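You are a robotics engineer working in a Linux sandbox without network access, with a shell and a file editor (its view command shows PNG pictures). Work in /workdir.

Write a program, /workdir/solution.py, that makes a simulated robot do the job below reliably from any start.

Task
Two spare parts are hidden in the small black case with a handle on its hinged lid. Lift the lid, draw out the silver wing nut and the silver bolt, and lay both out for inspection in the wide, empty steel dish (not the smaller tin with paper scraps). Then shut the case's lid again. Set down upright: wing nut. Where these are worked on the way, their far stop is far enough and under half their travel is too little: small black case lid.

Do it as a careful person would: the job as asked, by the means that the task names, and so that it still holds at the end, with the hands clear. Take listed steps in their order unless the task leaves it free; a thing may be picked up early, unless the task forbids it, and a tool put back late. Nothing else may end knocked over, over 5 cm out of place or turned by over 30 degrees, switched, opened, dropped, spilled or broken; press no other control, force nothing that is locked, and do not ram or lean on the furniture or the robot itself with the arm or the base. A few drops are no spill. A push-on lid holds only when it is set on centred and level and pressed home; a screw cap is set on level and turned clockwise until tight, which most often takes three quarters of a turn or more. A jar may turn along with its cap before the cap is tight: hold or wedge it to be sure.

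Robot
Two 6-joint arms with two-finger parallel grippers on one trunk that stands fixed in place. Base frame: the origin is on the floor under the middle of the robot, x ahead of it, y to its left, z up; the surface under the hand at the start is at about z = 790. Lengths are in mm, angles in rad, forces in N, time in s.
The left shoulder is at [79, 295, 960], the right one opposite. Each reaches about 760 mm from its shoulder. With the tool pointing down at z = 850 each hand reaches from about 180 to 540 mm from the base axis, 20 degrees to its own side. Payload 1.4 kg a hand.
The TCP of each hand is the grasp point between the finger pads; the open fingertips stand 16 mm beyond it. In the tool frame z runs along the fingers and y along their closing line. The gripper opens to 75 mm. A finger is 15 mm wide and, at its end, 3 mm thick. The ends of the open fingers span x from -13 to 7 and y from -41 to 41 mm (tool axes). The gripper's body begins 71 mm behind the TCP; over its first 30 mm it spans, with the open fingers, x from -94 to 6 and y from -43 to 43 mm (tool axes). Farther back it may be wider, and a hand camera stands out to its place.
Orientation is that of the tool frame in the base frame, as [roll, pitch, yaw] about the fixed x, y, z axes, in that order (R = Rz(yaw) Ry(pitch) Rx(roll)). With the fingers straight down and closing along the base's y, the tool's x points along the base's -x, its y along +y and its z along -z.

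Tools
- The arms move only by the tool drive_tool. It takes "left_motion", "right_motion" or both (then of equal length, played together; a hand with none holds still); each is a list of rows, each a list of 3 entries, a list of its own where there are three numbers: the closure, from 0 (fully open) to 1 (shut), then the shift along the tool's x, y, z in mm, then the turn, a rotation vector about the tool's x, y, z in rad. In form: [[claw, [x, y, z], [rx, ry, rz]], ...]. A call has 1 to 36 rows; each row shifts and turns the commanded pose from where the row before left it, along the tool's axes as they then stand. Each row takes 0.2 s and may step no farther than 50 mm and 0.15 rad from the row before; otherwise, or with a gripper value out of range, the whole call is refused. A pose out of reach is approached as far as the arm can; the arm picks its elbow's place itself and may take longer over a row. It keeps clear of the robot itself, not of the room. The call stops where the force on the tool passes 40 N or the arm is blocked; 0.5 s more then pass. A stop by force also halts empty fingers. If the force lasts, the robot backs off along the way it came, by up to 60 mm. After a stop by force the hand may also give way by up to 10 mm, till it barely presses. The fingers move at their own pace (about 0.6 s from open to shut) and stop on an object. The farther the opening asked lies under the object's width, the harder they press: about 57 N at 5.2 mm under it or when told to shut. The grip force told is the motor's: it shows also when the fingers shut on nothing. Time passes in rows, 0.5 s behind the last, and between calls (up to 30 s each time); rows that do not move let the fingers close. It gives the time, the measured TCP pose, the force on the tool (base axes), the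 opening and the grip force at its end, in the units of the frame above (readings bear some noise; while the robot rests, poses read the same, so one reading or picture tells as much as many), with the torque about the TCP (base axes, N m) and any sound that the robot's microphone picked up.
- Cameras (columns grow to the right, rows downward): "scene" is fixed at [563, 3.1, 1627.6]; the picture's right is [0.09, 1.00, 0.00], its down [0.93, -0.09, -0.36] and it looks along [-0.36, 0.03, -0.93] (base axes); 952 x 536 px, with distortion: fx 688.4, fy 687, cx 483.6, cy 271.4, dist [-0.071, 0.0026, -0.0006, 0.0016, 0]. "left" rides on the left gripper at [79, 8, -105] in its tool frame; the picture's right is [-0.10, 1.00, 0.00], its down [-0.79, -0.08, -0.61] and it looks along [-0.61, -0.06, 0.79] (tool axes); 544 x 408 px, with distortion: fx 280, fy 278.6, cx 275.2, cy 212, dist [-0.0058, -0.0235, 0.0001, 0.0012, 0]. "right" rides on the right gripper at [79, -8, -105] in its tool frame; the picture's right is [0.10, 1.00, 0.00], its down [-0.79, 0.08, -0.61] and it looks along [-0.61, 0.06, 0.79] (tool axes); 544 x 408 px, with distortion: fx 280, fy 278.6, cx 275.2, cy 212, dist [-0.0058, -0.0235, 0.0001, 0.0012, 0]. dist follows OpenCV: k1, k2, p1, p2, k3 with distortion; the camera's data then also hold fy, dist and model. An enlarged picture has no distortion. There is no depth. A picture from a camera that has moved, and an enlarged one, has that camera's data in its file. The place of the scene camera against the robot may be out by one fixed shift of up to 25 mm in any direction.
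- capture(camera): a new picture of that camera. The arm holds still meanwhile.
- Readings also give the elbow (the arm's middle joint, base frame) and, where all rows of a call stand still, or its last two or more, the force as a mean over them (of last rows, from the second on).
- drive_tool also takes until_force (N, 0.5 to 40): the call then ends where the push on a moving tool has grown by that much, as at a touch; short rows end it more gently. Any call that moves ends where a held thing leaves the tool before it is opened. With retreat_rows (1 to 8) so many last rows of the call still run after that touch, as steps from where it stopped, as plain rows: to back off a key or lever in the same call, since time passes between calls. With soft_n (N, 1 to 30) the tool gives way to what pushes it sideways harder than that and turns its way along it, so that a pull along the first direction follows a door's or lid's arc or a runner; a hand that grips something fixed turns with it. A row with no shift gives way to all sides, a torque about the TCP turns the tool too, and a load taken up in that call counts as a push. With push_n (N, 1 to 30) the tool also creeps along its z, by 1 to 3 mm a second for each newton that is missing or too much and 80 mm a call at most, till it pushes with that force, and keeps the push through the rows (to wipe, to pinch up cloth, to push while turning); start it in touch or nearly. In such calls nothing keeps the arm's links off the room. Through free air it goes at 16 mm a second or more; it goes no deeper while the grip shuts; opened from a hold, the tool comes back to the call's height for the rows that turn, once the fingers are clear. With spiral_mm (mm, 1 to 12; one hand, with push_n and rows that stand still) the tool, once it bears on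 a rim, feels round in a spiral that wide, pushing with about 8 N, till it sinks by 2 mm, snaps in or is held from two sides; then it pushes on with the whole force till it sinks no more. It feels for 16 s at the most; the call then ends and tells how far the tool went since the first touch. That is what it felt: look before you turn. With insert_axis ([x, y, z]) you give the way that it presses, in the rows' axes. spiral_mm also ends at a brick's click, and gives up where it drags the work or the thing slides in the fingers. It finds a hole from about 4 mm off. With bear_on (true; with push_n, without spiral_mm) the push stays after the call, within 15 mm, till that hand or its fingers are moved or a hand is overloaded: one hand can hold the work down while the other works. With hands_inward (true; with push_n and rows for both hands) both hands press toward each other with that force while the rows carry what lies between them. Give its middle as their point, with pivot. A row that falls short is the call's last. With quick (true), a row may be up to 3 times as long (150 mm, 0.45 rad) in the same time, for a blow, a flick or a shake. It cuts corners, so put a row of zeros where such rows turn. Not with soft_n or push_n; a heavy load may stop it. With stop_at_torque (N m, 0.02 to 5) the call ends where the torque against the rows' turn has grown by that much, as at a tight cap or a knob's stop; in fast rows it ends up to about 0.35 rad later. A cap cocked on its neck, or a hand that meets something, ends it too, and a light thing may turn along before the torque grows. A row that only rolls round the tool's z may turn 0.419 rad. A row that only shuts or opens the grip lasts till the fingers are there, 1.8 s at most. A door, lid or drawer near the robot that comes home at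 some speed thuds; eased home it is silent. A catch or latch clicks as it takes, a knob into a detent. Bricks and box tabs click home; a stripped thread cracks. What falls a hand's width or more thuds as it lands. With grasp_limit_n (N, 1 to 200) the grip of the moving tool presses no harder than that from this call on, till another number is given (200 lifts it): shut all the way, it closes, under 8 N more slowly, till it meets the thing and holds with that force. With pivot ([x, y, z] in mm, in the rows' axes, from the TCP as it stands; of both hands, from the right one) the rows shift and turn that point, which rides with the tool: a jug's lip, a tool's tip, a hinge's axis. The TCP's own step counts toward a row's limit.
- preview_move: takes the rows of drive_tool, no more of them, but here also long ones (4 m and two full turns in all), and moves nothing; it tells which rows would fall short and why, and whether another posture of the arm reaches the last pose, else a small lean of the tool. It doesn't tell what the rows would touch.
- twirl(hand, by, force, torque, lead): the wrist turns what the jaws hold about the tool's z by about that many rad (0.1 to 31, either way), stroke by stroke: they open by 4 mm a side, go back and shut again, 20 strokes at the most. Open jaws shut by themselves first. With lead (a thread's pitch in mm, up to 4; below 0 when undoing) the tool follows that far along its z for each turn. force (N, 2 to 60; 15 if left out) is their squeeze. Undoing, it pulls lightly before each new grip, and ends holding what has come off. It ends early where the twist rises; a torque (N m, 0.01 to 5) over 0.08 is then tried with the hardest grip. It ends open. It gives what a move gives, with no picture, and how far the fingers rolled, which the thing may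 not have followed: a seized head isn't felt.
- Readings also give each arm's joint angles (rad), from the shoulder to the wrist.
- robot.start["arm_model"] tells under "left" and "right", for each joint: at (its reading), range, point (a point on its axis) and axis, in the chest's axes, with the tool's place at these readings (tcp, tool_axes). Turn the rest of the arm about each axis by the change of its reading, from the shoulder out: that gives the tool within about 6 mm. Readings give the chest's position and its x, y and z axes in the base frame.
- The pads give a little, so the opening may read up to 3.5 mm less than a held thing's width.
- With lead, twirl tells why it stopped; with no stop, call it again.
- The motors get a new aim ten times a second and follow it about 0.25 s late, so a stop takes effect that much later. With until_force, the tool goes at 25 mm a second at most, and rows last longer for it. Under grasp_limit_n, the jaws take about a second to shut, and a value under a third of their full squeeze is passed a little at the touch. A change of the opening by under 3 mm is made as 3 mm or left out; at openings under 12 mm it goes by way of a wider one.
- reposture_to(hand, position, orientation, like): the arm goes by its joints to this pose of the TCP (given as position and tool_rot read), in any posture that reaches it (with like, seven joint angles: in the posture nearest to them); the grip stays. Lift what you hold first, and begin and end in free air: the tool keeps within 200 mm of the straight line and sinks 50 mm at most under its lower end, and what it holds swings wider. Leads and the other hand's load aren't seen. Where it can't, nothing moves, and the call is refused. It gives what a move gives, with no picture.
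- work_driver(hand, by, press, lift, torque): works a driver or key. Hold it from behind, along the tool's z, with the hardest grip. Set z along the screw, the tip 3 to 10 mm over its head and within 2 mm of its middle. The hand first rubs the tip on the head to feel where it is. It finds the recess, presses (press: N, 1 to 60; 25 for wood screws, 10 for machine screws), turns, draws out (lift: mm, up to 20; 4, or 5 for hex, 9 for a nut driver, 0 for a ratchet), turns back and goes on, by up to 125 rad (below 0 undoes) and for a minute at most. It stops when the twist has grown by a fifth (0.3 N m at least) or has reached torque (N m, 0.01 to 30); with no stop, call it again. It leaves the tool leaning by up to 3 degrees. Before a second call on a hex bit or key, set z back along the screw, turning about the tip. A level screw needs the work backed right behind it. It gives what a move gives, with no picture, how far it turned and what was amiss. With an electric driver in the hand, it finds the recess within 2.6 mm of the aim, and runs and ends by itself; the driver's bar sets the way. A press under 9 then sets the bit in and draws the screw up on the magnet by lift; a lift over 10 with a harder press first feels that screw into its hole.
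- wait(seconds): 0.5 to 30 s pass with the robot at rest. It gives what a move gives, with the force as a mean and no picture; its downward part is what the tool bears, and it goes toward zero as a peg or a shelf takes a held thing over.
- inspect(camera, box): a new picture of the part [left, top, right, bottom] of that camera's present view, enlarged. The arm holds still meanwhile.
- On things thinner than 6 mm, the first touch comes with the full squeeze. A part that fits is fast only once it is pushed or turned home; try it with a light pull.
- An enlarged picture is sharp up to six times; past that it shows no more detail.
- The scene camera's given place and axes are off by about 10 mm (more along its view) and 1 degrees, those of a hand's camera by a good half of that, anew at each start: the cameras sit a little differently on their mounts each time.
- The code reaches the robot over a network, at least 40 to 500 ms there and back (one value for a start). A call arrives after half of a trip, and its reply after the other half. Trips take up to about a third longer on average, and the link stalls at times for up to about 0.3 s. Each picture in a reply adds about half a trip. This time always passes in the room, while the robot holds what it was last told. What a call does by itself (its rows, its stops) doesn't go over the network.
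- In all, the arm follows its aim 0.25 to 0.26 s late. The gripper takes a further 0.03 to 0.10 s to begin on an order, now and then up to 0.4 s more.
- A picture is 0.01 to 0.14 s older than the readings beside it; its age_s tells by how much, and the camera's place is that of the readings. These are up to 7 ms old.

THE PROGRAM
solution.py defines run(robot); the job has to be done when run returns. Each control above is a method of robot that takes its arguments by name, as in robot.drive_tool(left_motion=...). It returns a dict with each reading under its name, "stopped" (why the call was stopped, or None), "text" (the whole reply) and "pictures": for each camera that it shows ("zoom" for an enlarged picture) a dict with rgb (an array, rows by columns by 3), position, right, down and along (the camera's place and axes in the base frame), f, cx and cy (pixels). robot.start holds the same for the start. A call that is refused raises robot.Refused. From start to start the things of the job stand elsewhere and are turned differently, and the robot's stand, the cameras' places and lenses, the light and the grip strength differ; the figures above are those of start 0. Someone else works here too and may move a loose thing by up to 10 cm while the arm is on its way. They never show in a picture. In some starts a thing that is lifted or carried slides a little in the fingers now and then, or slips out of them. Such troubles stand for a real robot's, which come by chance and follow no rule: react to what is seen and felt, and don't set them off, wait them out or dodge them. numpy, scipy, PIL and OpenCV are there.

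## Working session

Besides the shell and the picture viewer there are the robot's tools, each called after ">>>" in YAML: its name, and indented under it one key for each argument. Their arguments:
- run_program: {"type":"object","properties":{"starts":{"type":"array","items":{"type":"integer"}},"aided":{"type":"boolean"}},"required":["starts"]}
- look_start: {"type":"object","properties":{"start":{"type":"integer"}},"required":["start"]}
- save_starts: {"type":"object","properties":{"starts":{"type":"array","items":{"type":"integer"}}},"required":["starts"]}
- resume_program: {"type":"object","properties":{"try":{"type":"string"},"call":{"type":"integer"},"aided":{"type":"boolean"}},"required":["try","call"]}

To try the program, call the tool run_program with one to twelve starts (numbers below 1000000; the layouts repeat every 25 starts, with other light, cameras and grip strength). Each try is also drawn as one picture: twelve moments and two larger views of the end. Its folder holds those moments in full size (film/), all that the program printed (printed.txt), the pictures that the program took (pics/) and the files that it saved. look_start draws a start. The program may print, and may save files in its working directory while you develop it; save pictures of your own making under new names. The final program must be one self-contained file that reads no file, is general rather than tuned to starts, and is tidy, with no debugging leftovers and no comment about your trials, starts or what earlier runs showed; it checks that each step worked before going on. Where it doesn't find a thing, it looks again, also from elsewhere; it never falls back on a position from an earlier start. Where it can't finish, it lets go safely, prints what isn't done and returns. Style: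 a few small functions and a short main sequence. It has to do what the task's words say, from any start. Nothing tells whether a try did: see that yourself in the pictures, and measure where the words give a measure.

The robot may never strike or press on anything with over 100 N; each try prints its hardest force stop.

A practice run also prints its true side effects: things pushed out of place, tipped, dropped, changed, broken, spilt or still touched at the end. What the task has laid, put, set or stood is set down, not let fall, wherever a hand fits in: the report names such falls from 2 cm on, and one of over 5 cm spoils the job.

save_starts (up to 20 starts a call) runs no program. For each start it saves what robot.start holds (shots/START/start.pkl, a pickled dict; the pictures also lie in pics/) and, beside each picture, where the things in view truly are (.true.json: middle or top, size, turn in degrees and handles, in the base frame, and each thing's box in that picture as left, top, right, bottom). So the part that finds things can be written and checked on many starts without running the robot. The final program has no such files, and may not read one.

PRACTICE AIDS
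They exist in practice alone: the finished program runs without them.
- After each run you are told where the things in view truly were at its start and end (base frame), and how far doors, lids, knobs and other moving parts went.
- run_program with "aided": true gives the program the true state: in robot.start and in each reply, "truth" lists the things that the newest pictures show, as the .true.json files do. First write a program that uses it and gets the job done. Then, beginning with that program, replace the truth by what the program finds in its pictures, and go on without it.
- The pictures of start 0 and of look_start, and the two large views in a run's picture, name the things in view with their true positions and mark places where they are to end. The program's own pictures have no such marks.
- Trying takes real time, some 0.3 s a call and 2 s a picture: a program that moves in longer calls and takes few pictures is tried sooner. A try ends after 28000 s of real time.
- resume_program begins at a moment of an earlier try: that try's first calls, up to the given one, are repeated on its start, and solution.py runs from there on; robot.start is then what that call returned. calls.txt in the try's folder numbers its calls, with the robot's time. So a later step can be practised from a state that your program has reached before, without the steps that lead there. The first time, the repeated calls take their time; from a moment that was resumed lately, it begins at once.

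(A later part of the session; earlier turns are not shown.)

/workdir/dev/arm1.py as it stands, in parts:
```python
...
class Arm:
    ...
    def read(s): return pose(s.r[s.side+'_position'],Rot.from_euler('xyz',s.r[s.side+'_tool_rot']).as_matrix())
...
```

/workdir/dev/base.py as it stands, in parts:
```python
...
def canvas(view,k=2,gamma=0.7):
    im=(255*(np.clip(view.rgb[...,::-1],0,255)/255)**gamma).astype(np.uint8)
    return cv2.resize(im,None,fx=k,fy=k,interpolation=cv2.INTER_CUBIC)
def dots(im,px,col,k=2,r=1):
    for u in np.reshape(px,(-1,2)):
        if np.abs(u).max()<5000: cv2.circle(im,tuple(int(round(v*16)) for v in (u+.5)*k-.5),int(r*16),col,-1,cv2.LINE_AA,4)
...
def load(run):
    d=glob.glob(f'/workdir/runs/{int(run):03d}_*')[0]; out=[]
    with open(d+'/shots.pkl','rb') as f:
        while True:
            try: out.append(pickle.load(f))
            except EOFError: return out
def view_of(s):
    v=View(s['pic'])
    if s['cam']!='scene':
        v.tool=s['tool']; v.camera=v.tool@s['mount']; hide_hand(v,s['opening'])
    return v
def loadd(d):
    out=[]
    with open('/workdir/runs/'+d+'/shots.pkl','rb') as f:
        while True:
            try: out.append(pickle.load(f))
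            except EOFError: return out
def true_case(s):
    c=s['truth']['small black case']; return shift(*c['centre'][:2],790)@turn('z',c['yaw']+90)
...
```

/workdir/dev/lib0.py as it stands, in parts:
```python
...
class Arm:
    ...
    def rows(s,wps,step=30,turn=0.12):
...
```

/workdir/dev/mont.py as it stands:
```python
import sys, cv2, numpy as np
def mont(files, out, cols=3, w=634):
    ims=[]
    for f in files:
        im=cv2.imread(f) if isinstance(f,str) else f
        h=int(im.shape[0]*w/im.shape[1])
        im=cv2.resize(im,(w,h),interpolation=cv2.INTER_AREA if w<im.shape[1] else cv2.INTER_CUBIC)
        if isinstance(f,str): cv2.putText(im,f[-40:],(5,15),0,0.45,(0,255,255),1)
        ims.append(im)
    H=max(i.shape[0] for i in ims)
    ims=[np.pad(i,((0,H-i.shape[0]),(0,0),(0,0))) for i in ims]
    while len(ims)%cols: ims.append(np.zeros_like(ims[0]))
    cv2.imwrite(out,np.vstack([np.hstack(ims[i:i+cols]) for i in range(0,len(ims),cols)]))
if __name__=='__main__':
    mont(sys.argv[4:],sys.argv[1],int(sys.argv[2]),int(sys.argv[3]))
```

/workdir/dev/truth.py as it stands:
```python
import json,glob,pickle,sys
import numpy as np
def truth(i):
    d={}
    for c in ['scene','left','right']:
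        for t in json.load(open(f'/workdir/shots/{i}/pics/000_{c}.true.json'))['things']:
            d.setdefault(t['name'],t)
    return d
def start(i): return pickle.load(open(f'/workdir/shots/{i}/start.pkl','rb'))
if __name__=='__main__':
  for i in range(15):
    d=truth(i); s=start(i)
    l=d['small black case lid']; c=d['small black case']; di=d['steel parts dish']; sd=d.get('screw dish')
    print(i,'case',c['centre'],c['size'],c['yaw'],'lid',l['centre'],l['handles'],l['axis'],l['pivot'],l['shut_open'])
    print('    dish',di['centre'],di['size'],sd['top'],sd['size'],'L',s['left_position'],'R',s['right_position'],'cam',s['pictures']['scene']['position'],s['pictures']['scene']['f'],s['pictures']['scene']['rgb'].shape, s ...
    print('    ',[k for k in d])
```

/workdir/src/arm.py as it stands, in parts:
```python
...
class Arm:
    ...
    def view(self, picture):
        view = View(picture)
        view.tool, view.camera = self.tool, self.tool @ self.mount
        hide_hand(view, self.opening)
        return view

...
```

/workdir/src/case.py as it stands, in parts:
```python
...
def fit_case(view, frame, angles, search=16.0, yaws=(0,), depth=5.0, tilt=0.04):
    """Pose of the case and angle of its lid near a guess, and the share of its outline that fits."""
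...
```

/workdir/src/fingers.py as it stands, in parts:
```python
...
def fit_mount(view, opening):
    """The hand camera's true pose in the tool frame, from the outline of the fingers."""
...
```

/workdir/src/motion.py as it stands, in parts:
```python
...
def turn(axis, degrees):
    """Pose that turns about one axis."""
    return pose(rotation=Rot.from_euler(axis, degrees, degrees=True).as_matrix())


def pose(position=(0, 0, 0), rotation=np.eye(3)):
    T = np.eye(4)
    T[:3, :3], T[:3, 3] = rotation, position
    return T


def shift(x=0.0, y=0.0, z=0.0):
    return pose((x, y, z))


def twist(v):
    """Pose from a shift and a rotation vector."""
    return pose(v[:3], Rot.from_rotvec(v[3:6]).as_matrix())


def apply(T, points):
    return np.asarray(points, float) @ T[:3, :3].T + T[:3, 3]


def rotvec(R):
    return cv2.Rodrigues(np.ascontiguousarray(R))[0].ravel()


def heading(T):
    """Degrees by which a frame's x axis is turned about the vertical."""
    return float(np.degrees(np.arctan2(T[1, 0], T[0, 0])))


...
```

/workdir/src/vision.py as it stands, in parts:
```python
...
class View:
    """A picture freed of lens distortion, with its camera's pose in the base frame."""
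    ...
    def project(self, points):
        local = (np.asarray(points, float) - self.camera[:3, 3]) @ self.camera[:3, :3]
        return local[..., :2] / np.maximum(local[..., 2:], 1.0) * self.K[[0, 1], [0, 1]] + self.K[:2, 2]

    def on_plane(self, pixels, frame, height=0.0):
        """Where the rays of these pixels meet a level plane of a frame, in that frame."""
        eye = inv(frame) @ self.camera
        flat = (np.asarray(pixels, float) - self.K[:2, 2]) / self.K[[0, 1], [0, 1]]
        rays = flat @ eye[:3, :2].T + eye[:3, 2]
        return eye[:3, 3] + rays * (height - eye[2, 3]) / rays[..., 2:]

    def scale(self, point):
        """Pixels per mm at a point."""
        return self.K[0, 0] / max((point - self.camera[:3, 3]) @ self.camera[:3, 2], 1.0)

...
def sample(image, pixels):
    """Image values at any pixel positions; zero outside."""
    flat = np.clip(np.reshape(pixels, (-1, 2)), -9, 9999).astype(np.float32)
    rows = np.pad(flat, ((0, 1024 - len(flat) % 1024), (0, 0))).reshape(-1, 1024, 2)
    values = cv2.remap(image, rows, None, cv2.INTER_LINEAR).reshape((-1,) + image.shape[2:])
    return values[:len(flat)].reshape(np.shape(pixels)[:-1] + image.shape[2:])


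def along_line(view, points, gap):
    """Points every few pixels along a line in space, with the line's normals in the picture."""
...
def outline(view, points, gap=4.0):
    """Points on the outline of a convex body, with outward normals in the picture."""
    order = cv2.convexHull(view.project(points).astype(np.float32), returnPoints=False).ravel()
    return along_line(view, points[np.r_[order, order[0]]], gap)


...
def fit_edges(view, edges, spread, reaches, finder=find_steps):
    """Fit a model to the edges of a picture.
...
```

View /workdir/dev/m.png

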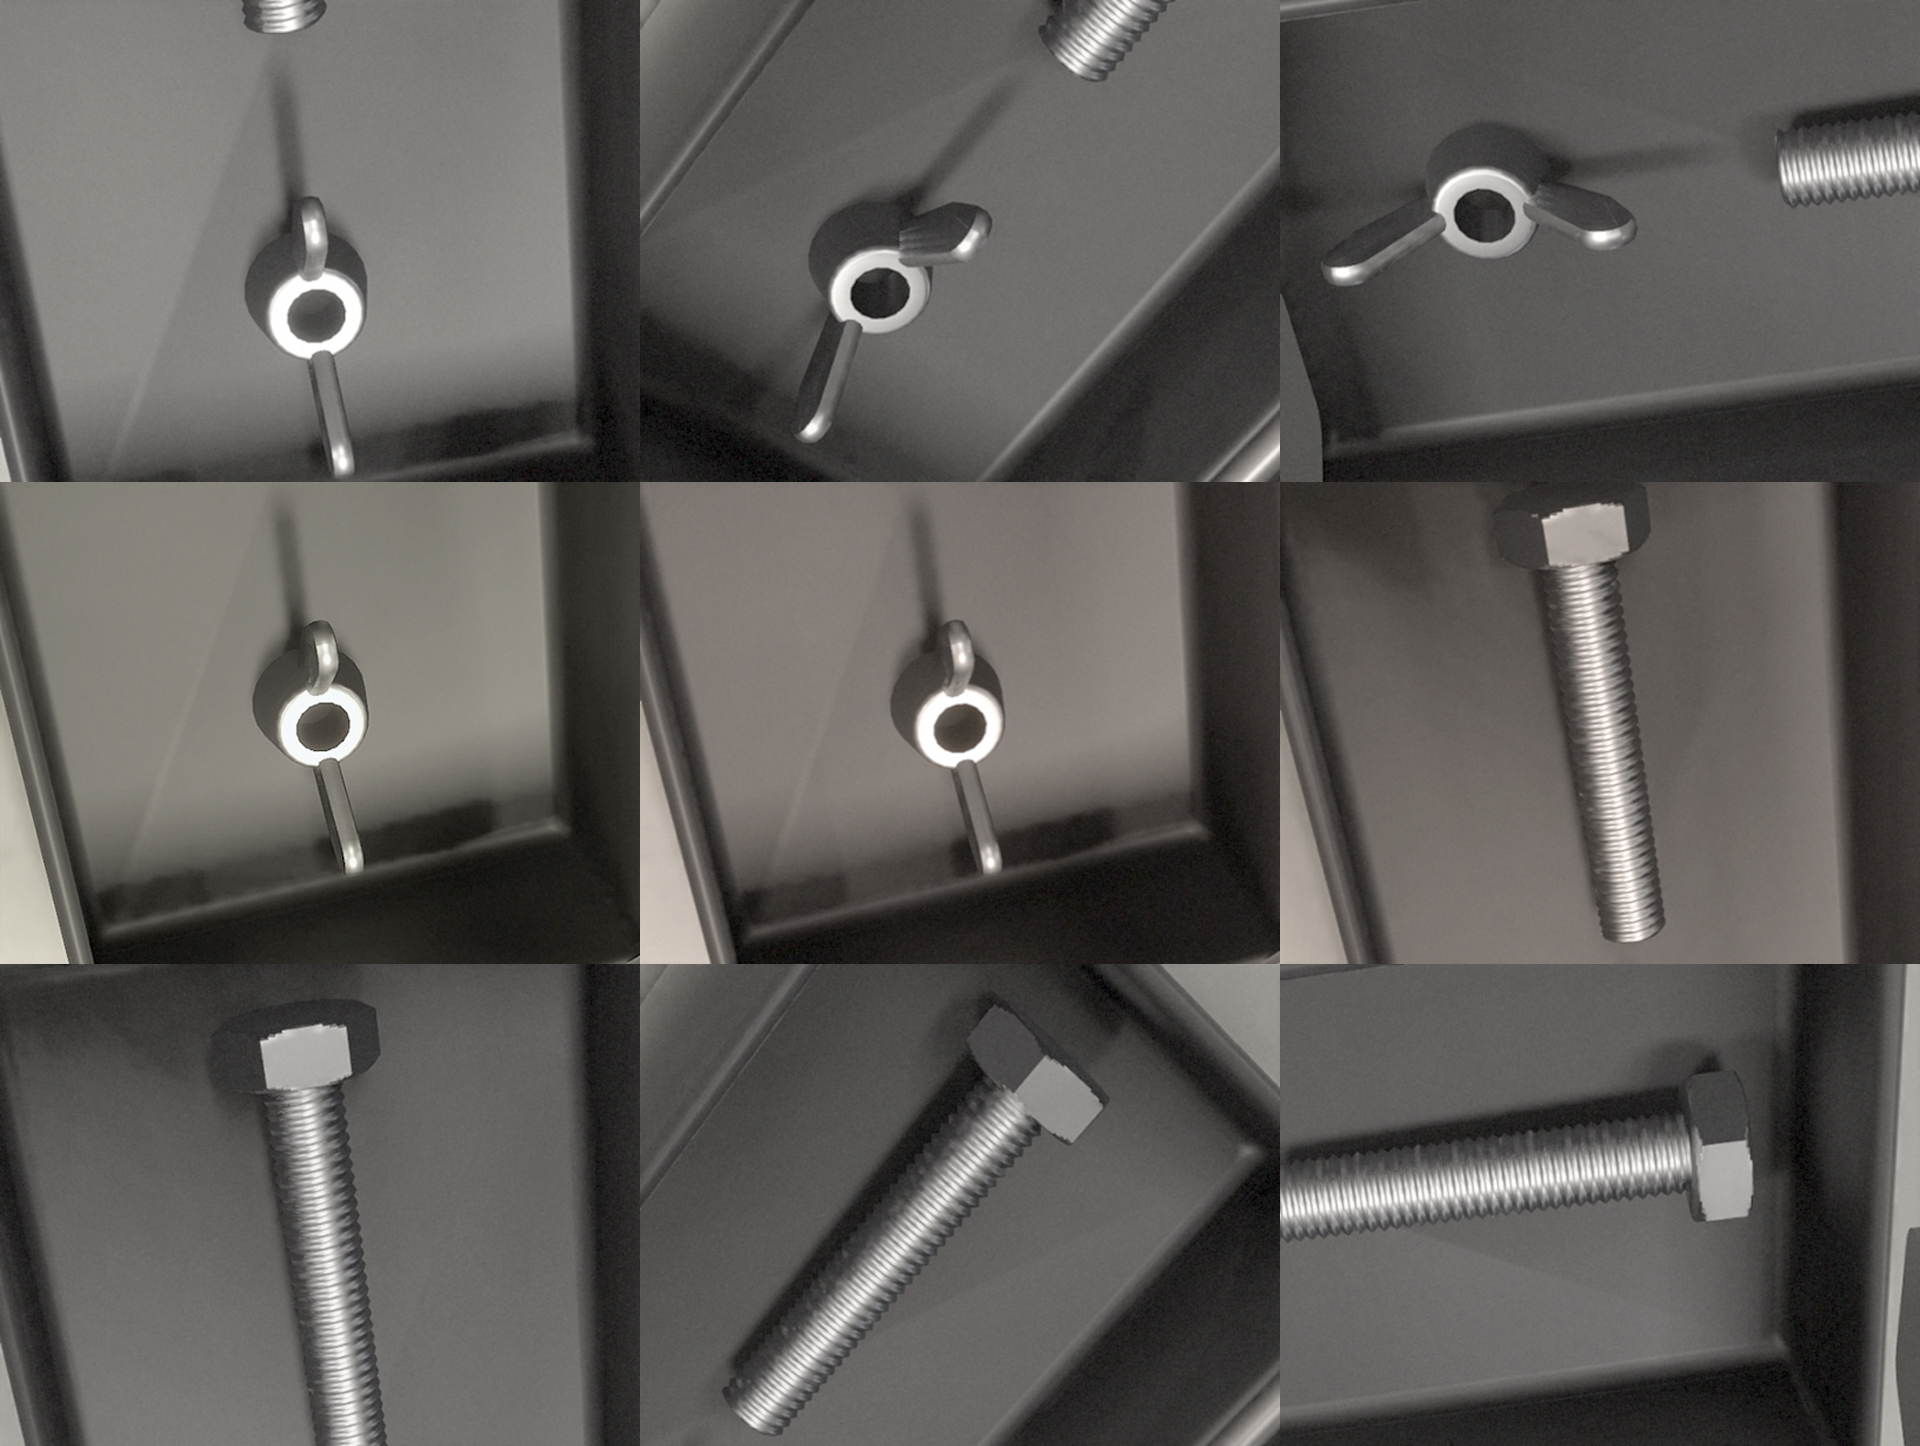

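```bash
cd /workdir && cat >> src/vision.py <<'EOF'


def edge_field(view, blur, spread, faint=0.03):
    """Direction of the picture's edges, whichever side is lighter, as (cos, sin) of twice the normal's angle."""
    smooth = cv2.GaussianBlur(np.log(np.maximum(view.grey, 0) + 20), (0, 0), max(blur, 0.6))
    gy, gx = np.array(np.gradient(smooth)) * max(blur, 0.6) * 2.5 * view.clear
    tensor = cv2.GaussianBlur(np.dstack([gx * gx - gy * gy, 2 * gx * gy, gx * gx + gy * gy]), (0, 0), spread)
    return (tensor[..., :2] / (tensor[..., 2:] + (2 * faint) ** 2) * view.clear[..., None]).astype(np.float32)


def agreement(field, pixels, normals):
    """For each point, 1 on an edge with this normal, -1 on one across it, 0 on a plain surface."""
    doubled = np.stack([normals[:, 0] ** 2 - normals[:, 1] ** 2, 2 * normals[:, 0] * normals[:, 1]], -1)
    return (sample(field, pixels) * doubled.astype(np.float32)).sum(-1)


def climb(score, v, steps, rounds=12):
    """Parameters near v with a higher score; score takes rows of parameters."""
    v, steps = np.array(v, float), np.array(steps, float)
    ways = np.mgrid[(slice(-1, 2),) * len(v)].reshape(len(v), -1).T
    for _ in range(rounds):
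        scores = score(v + ways * steps)
        best = scores.argmax()
        v = v + ways[best] * steps
        steps *= 0.9 if ways[best].any() else 0.5
    return v, scores[best]


def twists(rows):
    """Poses from rows of shifts and rotation vectors."""
    T = np.tile(np.eye(4), (len(rows), 1, 1))
    T[:, :3, :3], T[:, :3, 3] = Rot.from_rotvec(rows[:, 3:6]).as_matrix(), rows[:, :3]
    return T


def circle(radius, z, count=48):
    a = np.linspace(0, 2 * np.pi, count + 1)
    return np.c_[radius * np.cos(a), radius * np.sin(a), np.full(count + 1, z)]
EOF
python3 - <<'EOF'
s=open('/workdir/src/motion.py').read()
s=s.replace("    return np.asarray(points, float) @ T[:3, :3].T + T[:3, 3]","""    \"\"\"Points moved by a pose, or by each of several poses.\"\"\"
    offset = T[:3, 3] if T.ndim == 2 else T[..., None, :3, 3]
    return np.asarray(points, float) @ np.swapaxes(T[..., :3, :3], -1, -2) + offset""")
open('/workdir/src/motion.py','w').write(s)
EOF
cat > src/dish.py <<'EOF'
# ---------------------------------------------------------------- the dish

# Dish frame: origin in the middle of its foot, z up.
RIM_RADIUS, RIM_HEIGHT = 74.0, 41.0
FLOOR_RADIUS, DISH_FLOOR = 66.0, 3.0


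def dish_lines(view, frame):
    """Visible points on the dish's rim and round its floor, in its own frame, and their normals in the picture."""
    gap = 5 * view.scale(frame[:3, 3])
    rim, floor = (along_line(view, apply(frame, circle(*c)), gap)
                  for c in ((RIM_RADIUS, RIM_HEIGHT), (FLOOR_RADIUS, DISH_FLOOR)))
    inside = np.linalg.norm(view.on_plane(view.project(floor[0]), frame, RIM_HEIGHT)[:, :2], axis=1) < RIM_RADIUS - 3
    return apply(inv(frame), np.vstack([rim[0], floor[0][inside]])), np.vstack([rim[1], floor[1][inside]])


def find_ridges(view, pixels, normals, reach):
    """How far along each normal the picture changes most, and how clearly."""
    steps = np.arange(-reach - 4, reach + 4.01, 0.5)
    lines = pixels[:, None] + steps[:, None] * normals[:, None]
    side = normals[:, None, ::-1] * [1, -1]
    profile = np.log(np.maximum(sum(sample(view.grey, lines + k * side) for k in (-1, 0, 1)) / 3, 0) + 20)
    change = np.abs(gaussian_filter1d(profile, 1.2, axis=1, order=1, mode="nearest")) * (sample(view.clear, lines) > 0.99)
    change = gaussian_filter1d(change, 3.0, axis=1, mode="nearest")
    k = 8 + (change * np.exp(-0.5 * (steps / (reach + 1)) ** 2))[:, 8:-8].argmax(axis=1)
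    return steps[k], np.clip(change[np.arange(len(k)), k] / 0.02 - 0.3, 0, 1)


def fit_dish(view, frame, search=30.0, depth=6.0):
    """Pose of the dish near a guess, and the share of its lines that lie on edges."""
    mm = view.scale(frame[:3, 3])
    field = edge_field(view, 0.7 * mm, 2 * mm)
    for reach in (search, 12):
        points, normals = dish_lines(view, frame)
        moves = np.mgrid[-reach:reach + 1:3, -reach:reach + 1:3, -depth:depth + 1:depth].reshape(3, -1).T
        score = agreement(field, view.project(apply(frame, points + moves[:, None])), normals).sum(1)
        frame = frame @ shift(*moves[score.argmax()])

    def edges(v):
        points, normals = dish_lines(view, frame @ twist(np.r_[v, 0]))
        return (lambda u: apply(frame @ twist(np.r_[u, 0]), points)), normals

    reaches = [max(2, round(r * mm)) for r in (5, 4, 3, 2, 2)]
    v, _ = fit_edges(view, edges, [6, 6, depth, 0.04, 0.04], reaches, find_ridges)
    frame = frame @ twist(np.r_[v, 0])
    points, normals = dish_lines(view, frame)
    pixels = view.project(apply(frame, points))
    seen = sample(view.clear, pixels) > 0.99
    hits = agreement(edge_field(view, 0.5 * mm, mm), pixels, normals)[seen] > 0.4
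    return frame, hits.sum() / max(seen.sum(), 60)
EOF
cd dev; cat >> base.py <<'EOF'
def draw_dish(v,D,k=2):
    im=canvas(v,k,.9); p,n=dish_lines(v,D); px=v.project(apply(D,p)); dots(im,px[sample(v.clear,px)>.99],(0,0,255),k,1.5); return im
def crop(im,v,P,k,half):
    u=(v.project(P)*k).astype(int); u=np.clip(u,0,im.shape[1::-1]); im=np.pad(im,((half,half),(half,half),(0,0))); return im[u[1]:u[1]+2*half,u[0]:u[0]+2*half].copy()
def true_dish(s): return shift(*s['truth']['steel parts dish']['centre'][:2],790)
EOF
cat > t.py <<'EOF'
from base import *
ims=[]
for d in ('008_start1','009_start6','009_start14'):
    S=loadd(d)
    for s in (S[1],S[0]):
        v=view_of(s); k=4 if s['cam']!='scene' else 7; t=time.time()
        D,sh=fit_dish(v,true_dish(s),48,6 if s['cam']!='scene' else 25); print(sh,D[:3,3]-true_dish(s)[:3,3],np.degrees(rotvec(D[:3,:3])),time.time()-t)
        ims.append(crop(draw_dish(v,D,k),v,D[:3,3]+[0,0,20],k,500))
mont(ims[::2]+ims[1::2],'m.png',3,640)
EOF
python3 t.py
```

```text
0.8344827586206897 [ -4.14 -12.56  -7.21] [-2.37  0.06  0.  ] 0.08082818984985352
0.9811320754716981 [-10.23  -0.71 -53.81] [0.09 1.18 0.  ] 0.06929492950439453
0.95 [-2.1   3.88 -5.46] [ 0.72 -0.   -0.  ] 0.049164533615112305
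0.9570552147239264 [  0.88 -20.52 -43.08] [0.07 1.5  0.  ] 0.06039619445800781
0.8333333333333334 [ 3.75  2.55 -2.33] [-1.36 -2.99  0.  ] 0.05177664756774902
0.8851351351351351 [  1.12 -39.34 -24.64] [-0.35  0.8   0.  ] 0.05327010154724121
```

View /workdir/dev/m.png

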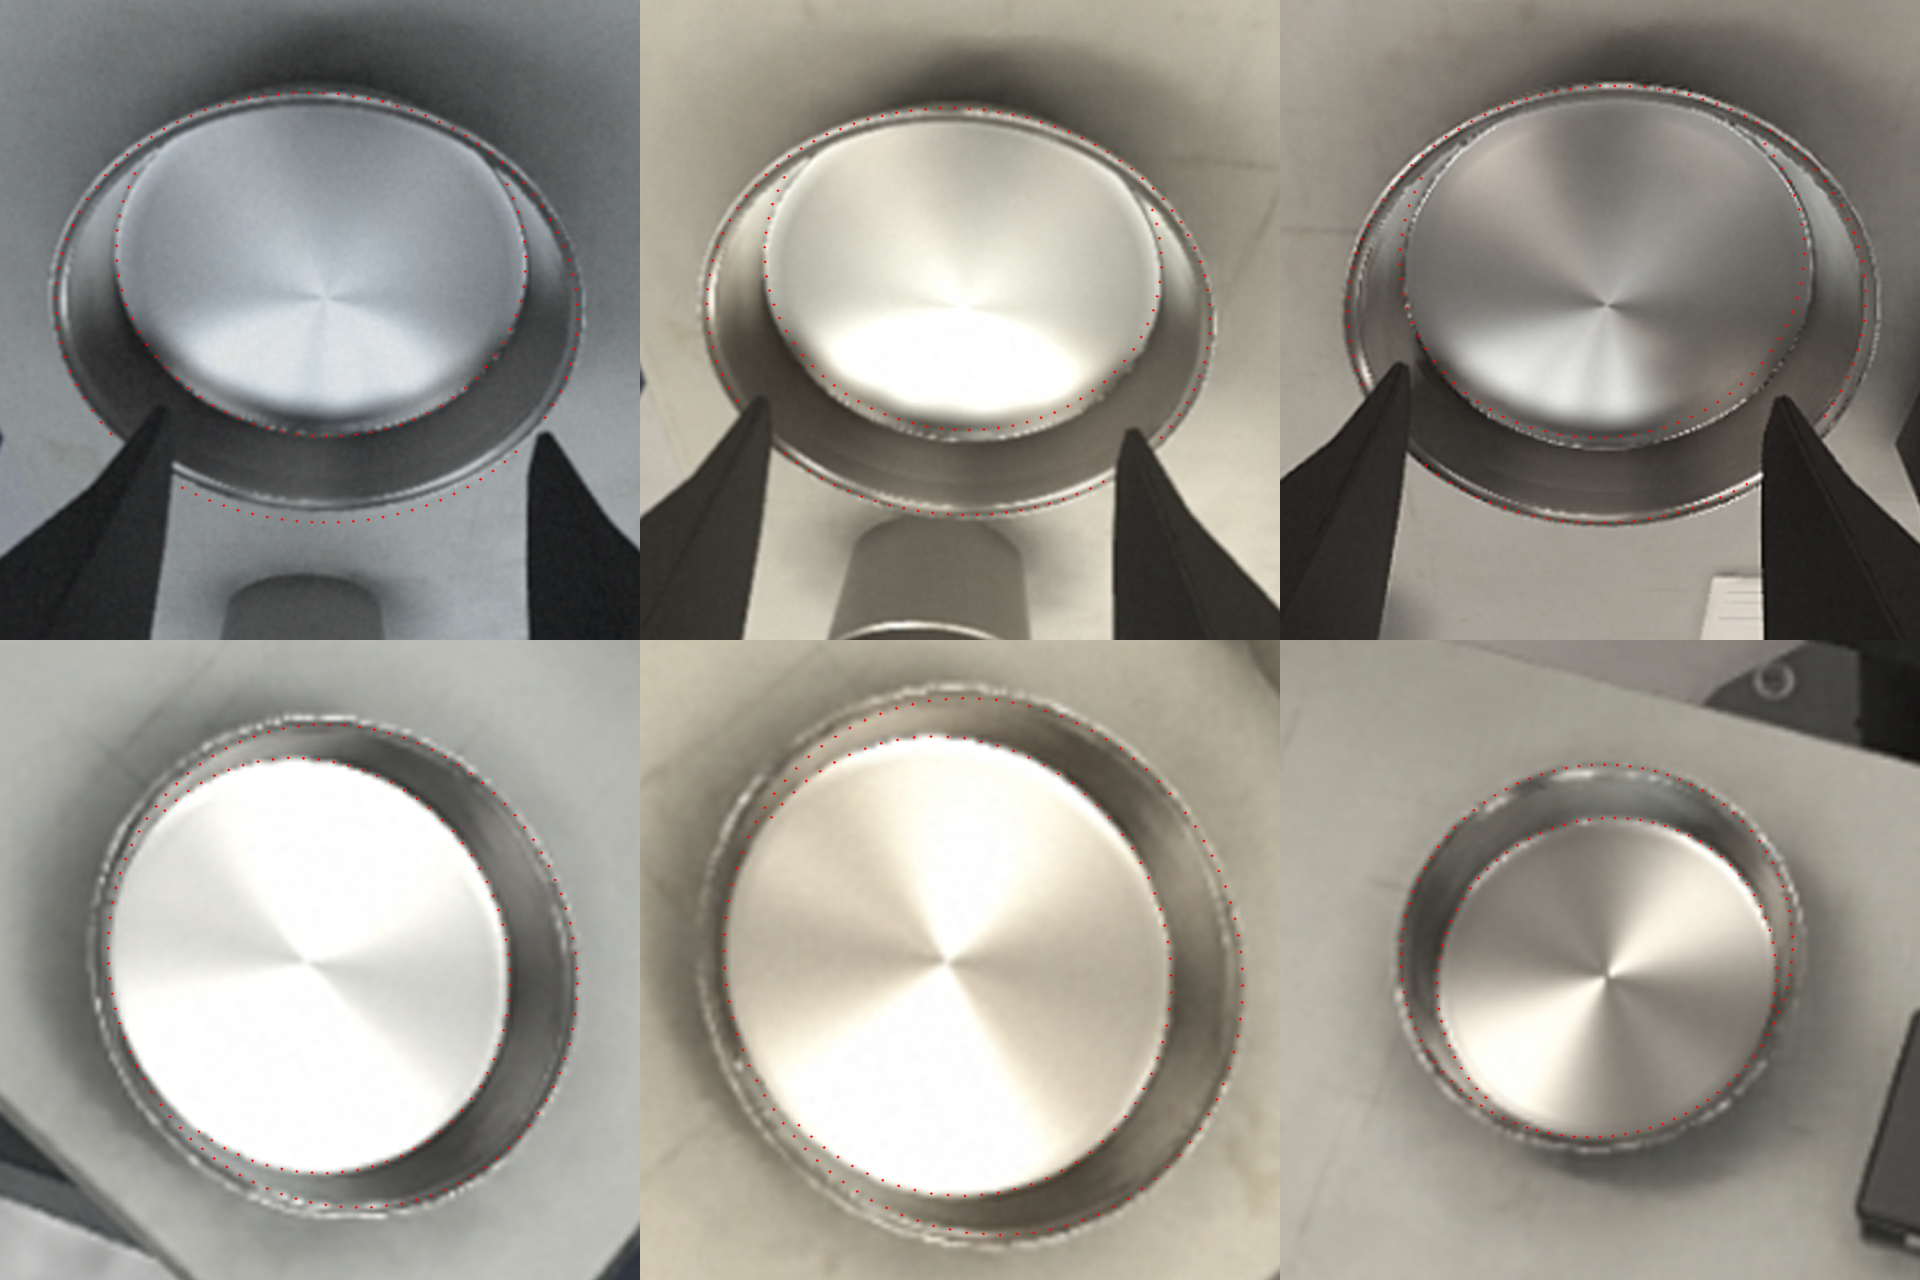

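```bash
cd /workdir/dev; cat > t.py <<'EOF'
from base import *
V=[]
for d in ('008_start1','009_start6','009_start14'):
    S=loadd(d)
    for s in (S[1],S[0]): V.append((view_of(s),true_dish(s),s['cam']=='scene'))
S=pickle.load(open('../runs/007_start0/shots.pkl','rb')); s0=start(0)
v=View(s0['pictures']['right']); v.tool=pose(s0['right_position'],Rot.from_euler('xyz',s0['right_tool_rot']).as_matrix()); M,_=fit_mount(v,75)
for s in S[37:41]: s['mount']=M; V.append((view_of(s),true_dish(s),False))
for zf in (2,6,10,14):
  for rf in (61,62,63,64,65,66):
    FLOOR_RADIUS,DISH_FLOOR=rf,zf; out=[];zs=[]
    for v,D0,sc in V:
        D,sh=fit_dish(v,D0,48,25 if sc else 6); p,n=dish_lines(v,D); px=v.project(apply(D,p)); off,w=find_ridges(v,px,n,4); ok=sample(v.clear,px)>.99
        out.append(np.mean(np.minimum(np.abs(off[ok])/v.scale(D[:3,3]),2))); zs.append(D[2,3]-790)
    print(zf,rf,round(np.mean(out),2),np.array(zs).round())
EOF
python3 t.py
```

```text
2 61 0.73 [ -7. -54.  -5. -43.  -2. -25.  -3.  -4.  -2.   5.]
2 62 0.73 [ -7. -54.  -5. -43.  -2. -25.  -3.  -4.  -2.   5.]
2 63 0.73 [ -7. -54.  -5. -43.  -2. -25.  -3.  -4.  -2.   5.]
2 64 0.73 [ -7. -54.  -5. -43.  -2. -25.  -3.  -4.  -2.   5.]
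2 65 0.73 [ -7. -54.  -5. -43.  -2. -25.  -3.  -4.  -2.   5.]
2 66 0.73 [ -7. -54.  -5. -43.  -2. -25.  -3.  -4.  -2.   5.]
6 61 0.73 [ -7. -54.  -5. -43.  -2. -25.  -3.  -4.  -2.   5.]
6 62 0.73 [ -7. -54.  -5. -43.  -2. -25.  -3.  -4.  -2.   5.]
6 63 0.73 [ -7. -54.  -5. -43.  -2. -25.  -3.  -4.  -2.   5.]
6 64 0.73 [ -7. -54.  -5. -43.  -2. -25.  -3.  -4.  -2.   5.]
6 65 0.73 [ -7. -54.  -5. -43.  -2. -25.  -3.  -4.  -2.   5.]
6 66 0.73 [ -7. -54.  -5. -43.  -2. -25.  -3.  -4.  -2.   5.]
10 61 0.73 [ -7. -54.  -5. -43.  -2. -25.  -3.  -4.  -2.   5.]
10 62 0.73 [ -7. -54.  -5. -43.  -2. -25.  -3.  -4.  -2.   5.]
10 63 0.73 [ -7. -54.  -5. -43.  -2. -25.  -3.  -4.  -2.   5.]
10 64 0.73 [ -7. -54.  -5. -43.  -2. -25.  -3.  -4.  -2.   5.]
10 65 0.73 [ -7. -54.  -5. -43.  -2. -25.  -3.  -4.  -2.   5.]
10 66 0.73 [ -7. -54.  -5. -43.  -2. -25.  -3.  -4.  -2.   5.]
14 61 0.73 [ -7. -54.  -5. -43.  -2. -25.  -3.  -4.  -2.   5.]
14 62 0.73 [ -7. -54.  -5. -43.  -2. -25.  -3.  -4.  -2.   5.]
14 63 0.73 [ -7. -54.  -5. -43.  -2. -25.  -3.  -4.  -2.   5.]
14 64 0.73 [ -7. -54.  -5. -43.  -2. -25.  -3.  -4.  -2.   5.]
14 65 0.73 [ -7. -54.  -5. -43.  -2. -25.  -3.  -4.  -2.   5.]
14 66 0.73 [ -7. -54.  -5. -43.  -2. -25.  -3.  -4.  -2.   5.]
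```

```bash
cd /workdir/dev; sed -i 's/    FLOOR_RADIUS,DISH_FLOOR=rf,zf; out/    import base; base.FLOOR_RADIUS,base.DISH_FLOOR=rf,zf; out/' t.py; python3 t.py
```

```text
2 61 0.95 [ -8. -32.  -4. -14.   3.   3.   2.   2.  -8.  -3.]
2 62 0.91 [ -8. -37.  -4. -18.   3.   2.   1.   2.  -8.   1.]
2 63 0.88 [ -9. -49.  -4. -19.   2.   2.   0.   1.  -1.   3.]
2 64 0.79 [ -9. -41.  -6. -22.   2. -14.   4.   3.   6.   6.]
2 65 0.75 [-11. -49.  -9. -32.   2. -20.   2.  -4.   6.   6.]
2 66 0.7 [ -7. -54.  -8. -43.   2. -24.  -1.  -5.  -2.   6.]
6 61 0.99 [ -9. -40.  -6.  -8.   3.   0.   2.   2.  -2.   5.]
6 62 0.93 [ -9. -29.  -6. -14.   3.   4.   2.   2.  -2.   5.]
6 63 0.88 [ -9. -37.  -6. -14.   2. -15.   1.   1.  -2.  -1.]
6 64 0.76 [ -6. -39.  -2. -22.   2. -15.   1.   2.  -2.  -1.]
6 65 0.7 [ -7. -48.  -3. -35.   2. -21.  -2.  -3.  -2.  -2.]
6 66 0.67 [-10. -54.  -4. -43.   1. -25.  -5.  -4.  -2.  -2.]
10 61 1.05 [ -7. -21.  -4.  -5.   3.   4.   1.   2.  -2.  -1.]
10 62 0.92 [ -7. -38.  -3. -14.   3.   8.   2.   3.  -2.  -2.]
10 63 0.71 [ -7. -39.  -2. -14.   3.   3.   1.   1.  -2.  -0.]
10 64 0.6 [ -7. -38.  -3. -23.   2. -16.  -2.  -0.  -3.   1.]
10 65 0.65 [-11. -48.  -6. -36.   1. -21.  -4.  -4.  -1.   0.]
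10 66 0.63 [-13. -52. -10. -43.   1. -41.  -9.  -9.  -5.   0.]
14 61 0.89 [ -7. -38.  -3.  -5.   3.   1.   1.   2.  -6.   0.]
14 62 0.74 [ -7. -22.  -3.  -5.   3.   3.   2.   2.  -6.   0.]
14 63 0.63 [ -8. -45.  -4. -14.   2.   4.  -1.  -0.  -9.  -0.]
14 64 0.67 [-10. -40.  -7. -23.  -0.  -4.  -6.  -7.  -8.  -6.]
14 65 0.64 [-14. -46. -11. -35.  -2. -22.  -8.  -8.  -8.  -5.]
14 66 0.64 [-16. -59. -12. -42.  -2. -44. -10. -10.  -8.  -3.]
```

```bash
cd /workdir && sed -i 's/FLOOR_RADIUS, DISH_FLOOR = 66.0, 3.0/FLOOR_RADIUS, DISH_FLOOR = 63.5, 10.0/' src/dish.py && cat > src/parts.py <<'EOF'
# ---------------------------------------------------------------- the two parts

class Part:
    """A spare part: convex bodies and lines in its own frame, and the ways in which it can lie.

    The frame's origin is under its middle as it stands, x runs along its length and z up.
    """

    def __init__(self, name, bodies, faces, rests, thread=None):
        self.name, self.bodies, self.faces, self.rests, self.thread = name, bodies, faces, rests, thread
        self.points = np.vstack(bodies)

    def lines(self, view, frame):
        """Points on its visible edges, in its own frame, and their normals in the picture."""
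        gap = 1.5 * view.scale(frame[:3, 3])
        hulls = [cv2.convexHull(view.project(apply(frame, body)).astype(np.float32)) for body in self.bodies]
        found = []
        for body, hull in zip(self.bodies, hulls):
            points, normals = outline(view, apply(frame, body), gap)
            free = [all(cv2.pointPolygonTest(other, tuple(p), False) < 0 for other in hulls if other is not hull)
                    for p in view.project(points)]
            found.append((points[free], normals[free]))
        eye = apply(inv(frame), view.camera[:3, 3])
        for ring, facing in self.faces:
            if facing * eye[2] > 0.3 * np.linalg.norm(eye):
                found.append(along_line(view, apply(frame, ring), gap * 0.7))
        points, normals = (np.vstack(column) for column in zip(*found))
        return apply(inv(frame), points), normals


def wing(side):
    shape = [(4.5, 3.5), (12, 7), (17, 11.5), (19, 15), (18.3, 17.7), (15.5, 19), (12.5, 17.8), (4.3, 9.5)]
    return np.array([[side * x, y, z] for x, z in shape for y in (-1.1, 1.1)])


def lying_rod(radius, ends, corners):
    """A rod along x that lies, head and tip, on a level surface."""
    rod = np.vstack([circle(radius, end, corners)[:, [2, 0, 1]] for end in ends])
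    return apply(shift(z=6.8) @ turn("y", -3.5), rod)


ON_SIDE = [shift(z=5.6) @ turn("x", -96) @ turn("z", roll) @ shift(z=-5) for roll in (-11, 11)]
NUT = Part("wing nut", [np.vstack([circle(6, 0, 20), circle(4.8, 9.5, 20)]), wing(1), wing(-1)],
           [(circle(2.8, 9.5), 1), (circle(4.7, 9.5), 1), (circle(2.8, 0), -1), (circle(6, 0), -1)],
           [np.eye(4)] + ON_SIDE)
BOLT = Part("bolt", [lying_rod(4.7, (-29, 22), 20), lying_rod(9.8, (22, 29), 6)], [], [np.eye(4)],
            thread=apply(shift(z=6.8) @ turn("y", -3.5), [[x, 0, 0] for x in np.linspace(-26, 19, 24)]))


def part_scores(view, fields, part, frame, moves):
    """How well a part matches the picture at a pose, after each of several moves in the base frame."""
    points, normals = part.lines(view, frame)
    poses = moves @ frame
    score = agreement(fields[0], view.project(apply(poses, points)), normals).mean(-1)
    if part.thread is None:
        return score
    line = view.project(apply(frame, part.thread))
    way = np.tile((line[-1] - line[0]) / np.linalg.norm(line[-1] - line[0]), (len(line), 1))
    return 0.75 * score + 0.25 * agreement(fields[1], view.project(apply(poses, part.thread)), way).mean(-1)


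def find_part(view, part, ground, reach, depth=2.0, allowed=None):
    """The part's best match on a level surface around the origin of `ground`: pose, way of lying, score."""
    mm = view.scale(ground[:3, 3])
    thread = edge_field(view, 0.1 * mm, mm, 0.05)
    coarse, fine = ([edge_field(view, blur * mm, spread * mm), thread] for blur, spread in ((0.6, 1.0), (0.5, 0.3)))
    grid = np.mgrid[-reach[0]:reach[0] + 1:2, -reach[1]:reach[1] + 1:2, 0:1].reshape(3, -1).T
    grid = grid if allowed is None else grid[allowed(apply(ground, grid))]
    moves = twists(np.c_[grid @ ground[:3, :3].T, 0 * grid])
    tries = []
    for rest, lying in enumerate(part.rests):
        for yaw in range(0, 360, 10):
            scores = part_scores(view, coarse, part, ground @ turn("z", yaw) @ lying, moves)
            tries.append((scores.max(), moves[scores.argmax()] @ ground @ turn("z", yaw), rest))
    fits = []
    for _, spot, rest in sorted(tries, key=lambda t: -t[0])[:8]:
        sight = spot[:3, 3] - view.camera[:3, 3]
        sight = inv(spot)[:3, :3] @ sight / abs(sight @ spot[:3, 2])

        def moved(rows):
            return spot @ twists(np.c_[rows[:, :2], 0 * rows[:, :3], rows[:, 2]] + np.outer(rows[:, 3], np.r_[sight, 0, 0, 0]))

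        def score(rows):
            return part_scores(view, fine, part, spot @ part.rests[rest], moved(rows) @ inv(spot)) - 0.01 * (rows[:, 3] / depth) ** 2

        v, best = climb(score, np.zeros(4), [1, 1, 0.05, depth])
        fits.append((best, moved(v[None])[0], rest))
    best, spot, rest = max(fits, key=lambda f: f[0])
    return spot, rest, best
EOF
cd dev; cat >> base.py <<'EOF'
def draw_part(im,v,part,spot,rest,k=1,col=(0,0,255)):
    F=spot@part.rests[rest]; p,n=part.lines(v,F); dots(im,v.project(apply(F,p)),col,k,1.2); return im
EOF
cat > t.py <<'EOF'
from base import *
S=pickle.load(open('../runs/007_start0/shots.pkl','rb'))
v=View(S[0]['pic']); v.tool=S[0]['tool']; M,sh=fit_mount(v,75)
for s in S: s['mount']=M
ims=[]
for L,i in ((S,20),(S,28),(S,32),(loadd('009_start6'),10),(loadd('009_start14'),10)):
    C,a,sh=fit_case(view_of(L[i]),true_case(L[i]),[100]); 
    for j,parts in ((1,(NUT,BOLT)),(2,(NUT,)),(3,(BOLT,))):
        v=view_of(L[i+j]); im=canvas(v,1,.6)
        for part in parts:
            t=time.time(); spot,rest,sc=find_part(v,part,C@shift(z=4),(28,56)); print(i,j,part.name,apply(inv(C),spot[:3,3]),round(heading(inv(C)@spot)),rest,round(sc,2),round(time.time()-t,1)); draw_part(im,v,part,spot,rest)
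        ims.append(im)
mont(ims[:12],'m.png',3,640)
EOF
python3 t.py
```

```text
20 1 wing nut [  0.32 -35.79   3.6 ] -91 0 0.71 0.9
20 1 bolt [  4.16 -57.86   3.9 ] 1 0 0.38 0.5
20 2 wing nut [  0.67 -36.76   2.71] -90 0 0.73 1.0
20 3 bolt [ 0.92 29.03  4.13] 91 0 0.63 0.5
28 1 wing nut [ -1.61 -35.32   4.89] -90 0 0.63 0.9
28 1 bolt [-2.29 29.08  2.89] 91 0 0.38 0.4
28 2 wing nut [ -2.04 -34.96   4.77] 95 0 0.7 0.9
28 3 bolt [ 1.36 29.01  2.42] 91 0 0.69 0.5
32 1 wing nut [ -2.16 -35.     4.48] 83 0 0.62 0.9
32 1 bolt [-0.56 30.13  3.74] 87 0 0.4 0.5
32 2 wing nut [ -1.12 -34.95   4.74] -90 0 0.64 1.0
32 3 bolt [ 0.85 30.47  3.8 ] 91 0 0.7 0.5
10 1 wing nut [  0.7  -35.28   3.79] 90 0 0.68 0.9
10 1 bolt [ 2.28 28.87  2.15] 92 0 0.49 0.5
10 2 wing nut [  0.98 -35.81   3.5 ] 89 0 0.71 1.0
10 3 bolt [ 1.38 28.91  2.58] 91 0 0.68 0.5
10 1 wing nut [  0.14 -35.29   4.06] 89 0 0.7 0.9
10 1 bolt [ -6.41 -56.28   4.52] 176 0 0.4 0.5
10 2 wing nut [  0.36 -35.62   3.86] 89 0 0.71 1.0
10 3 bolt [ 0.23 26.57  3.34] 93 0 0.6 0.5
```

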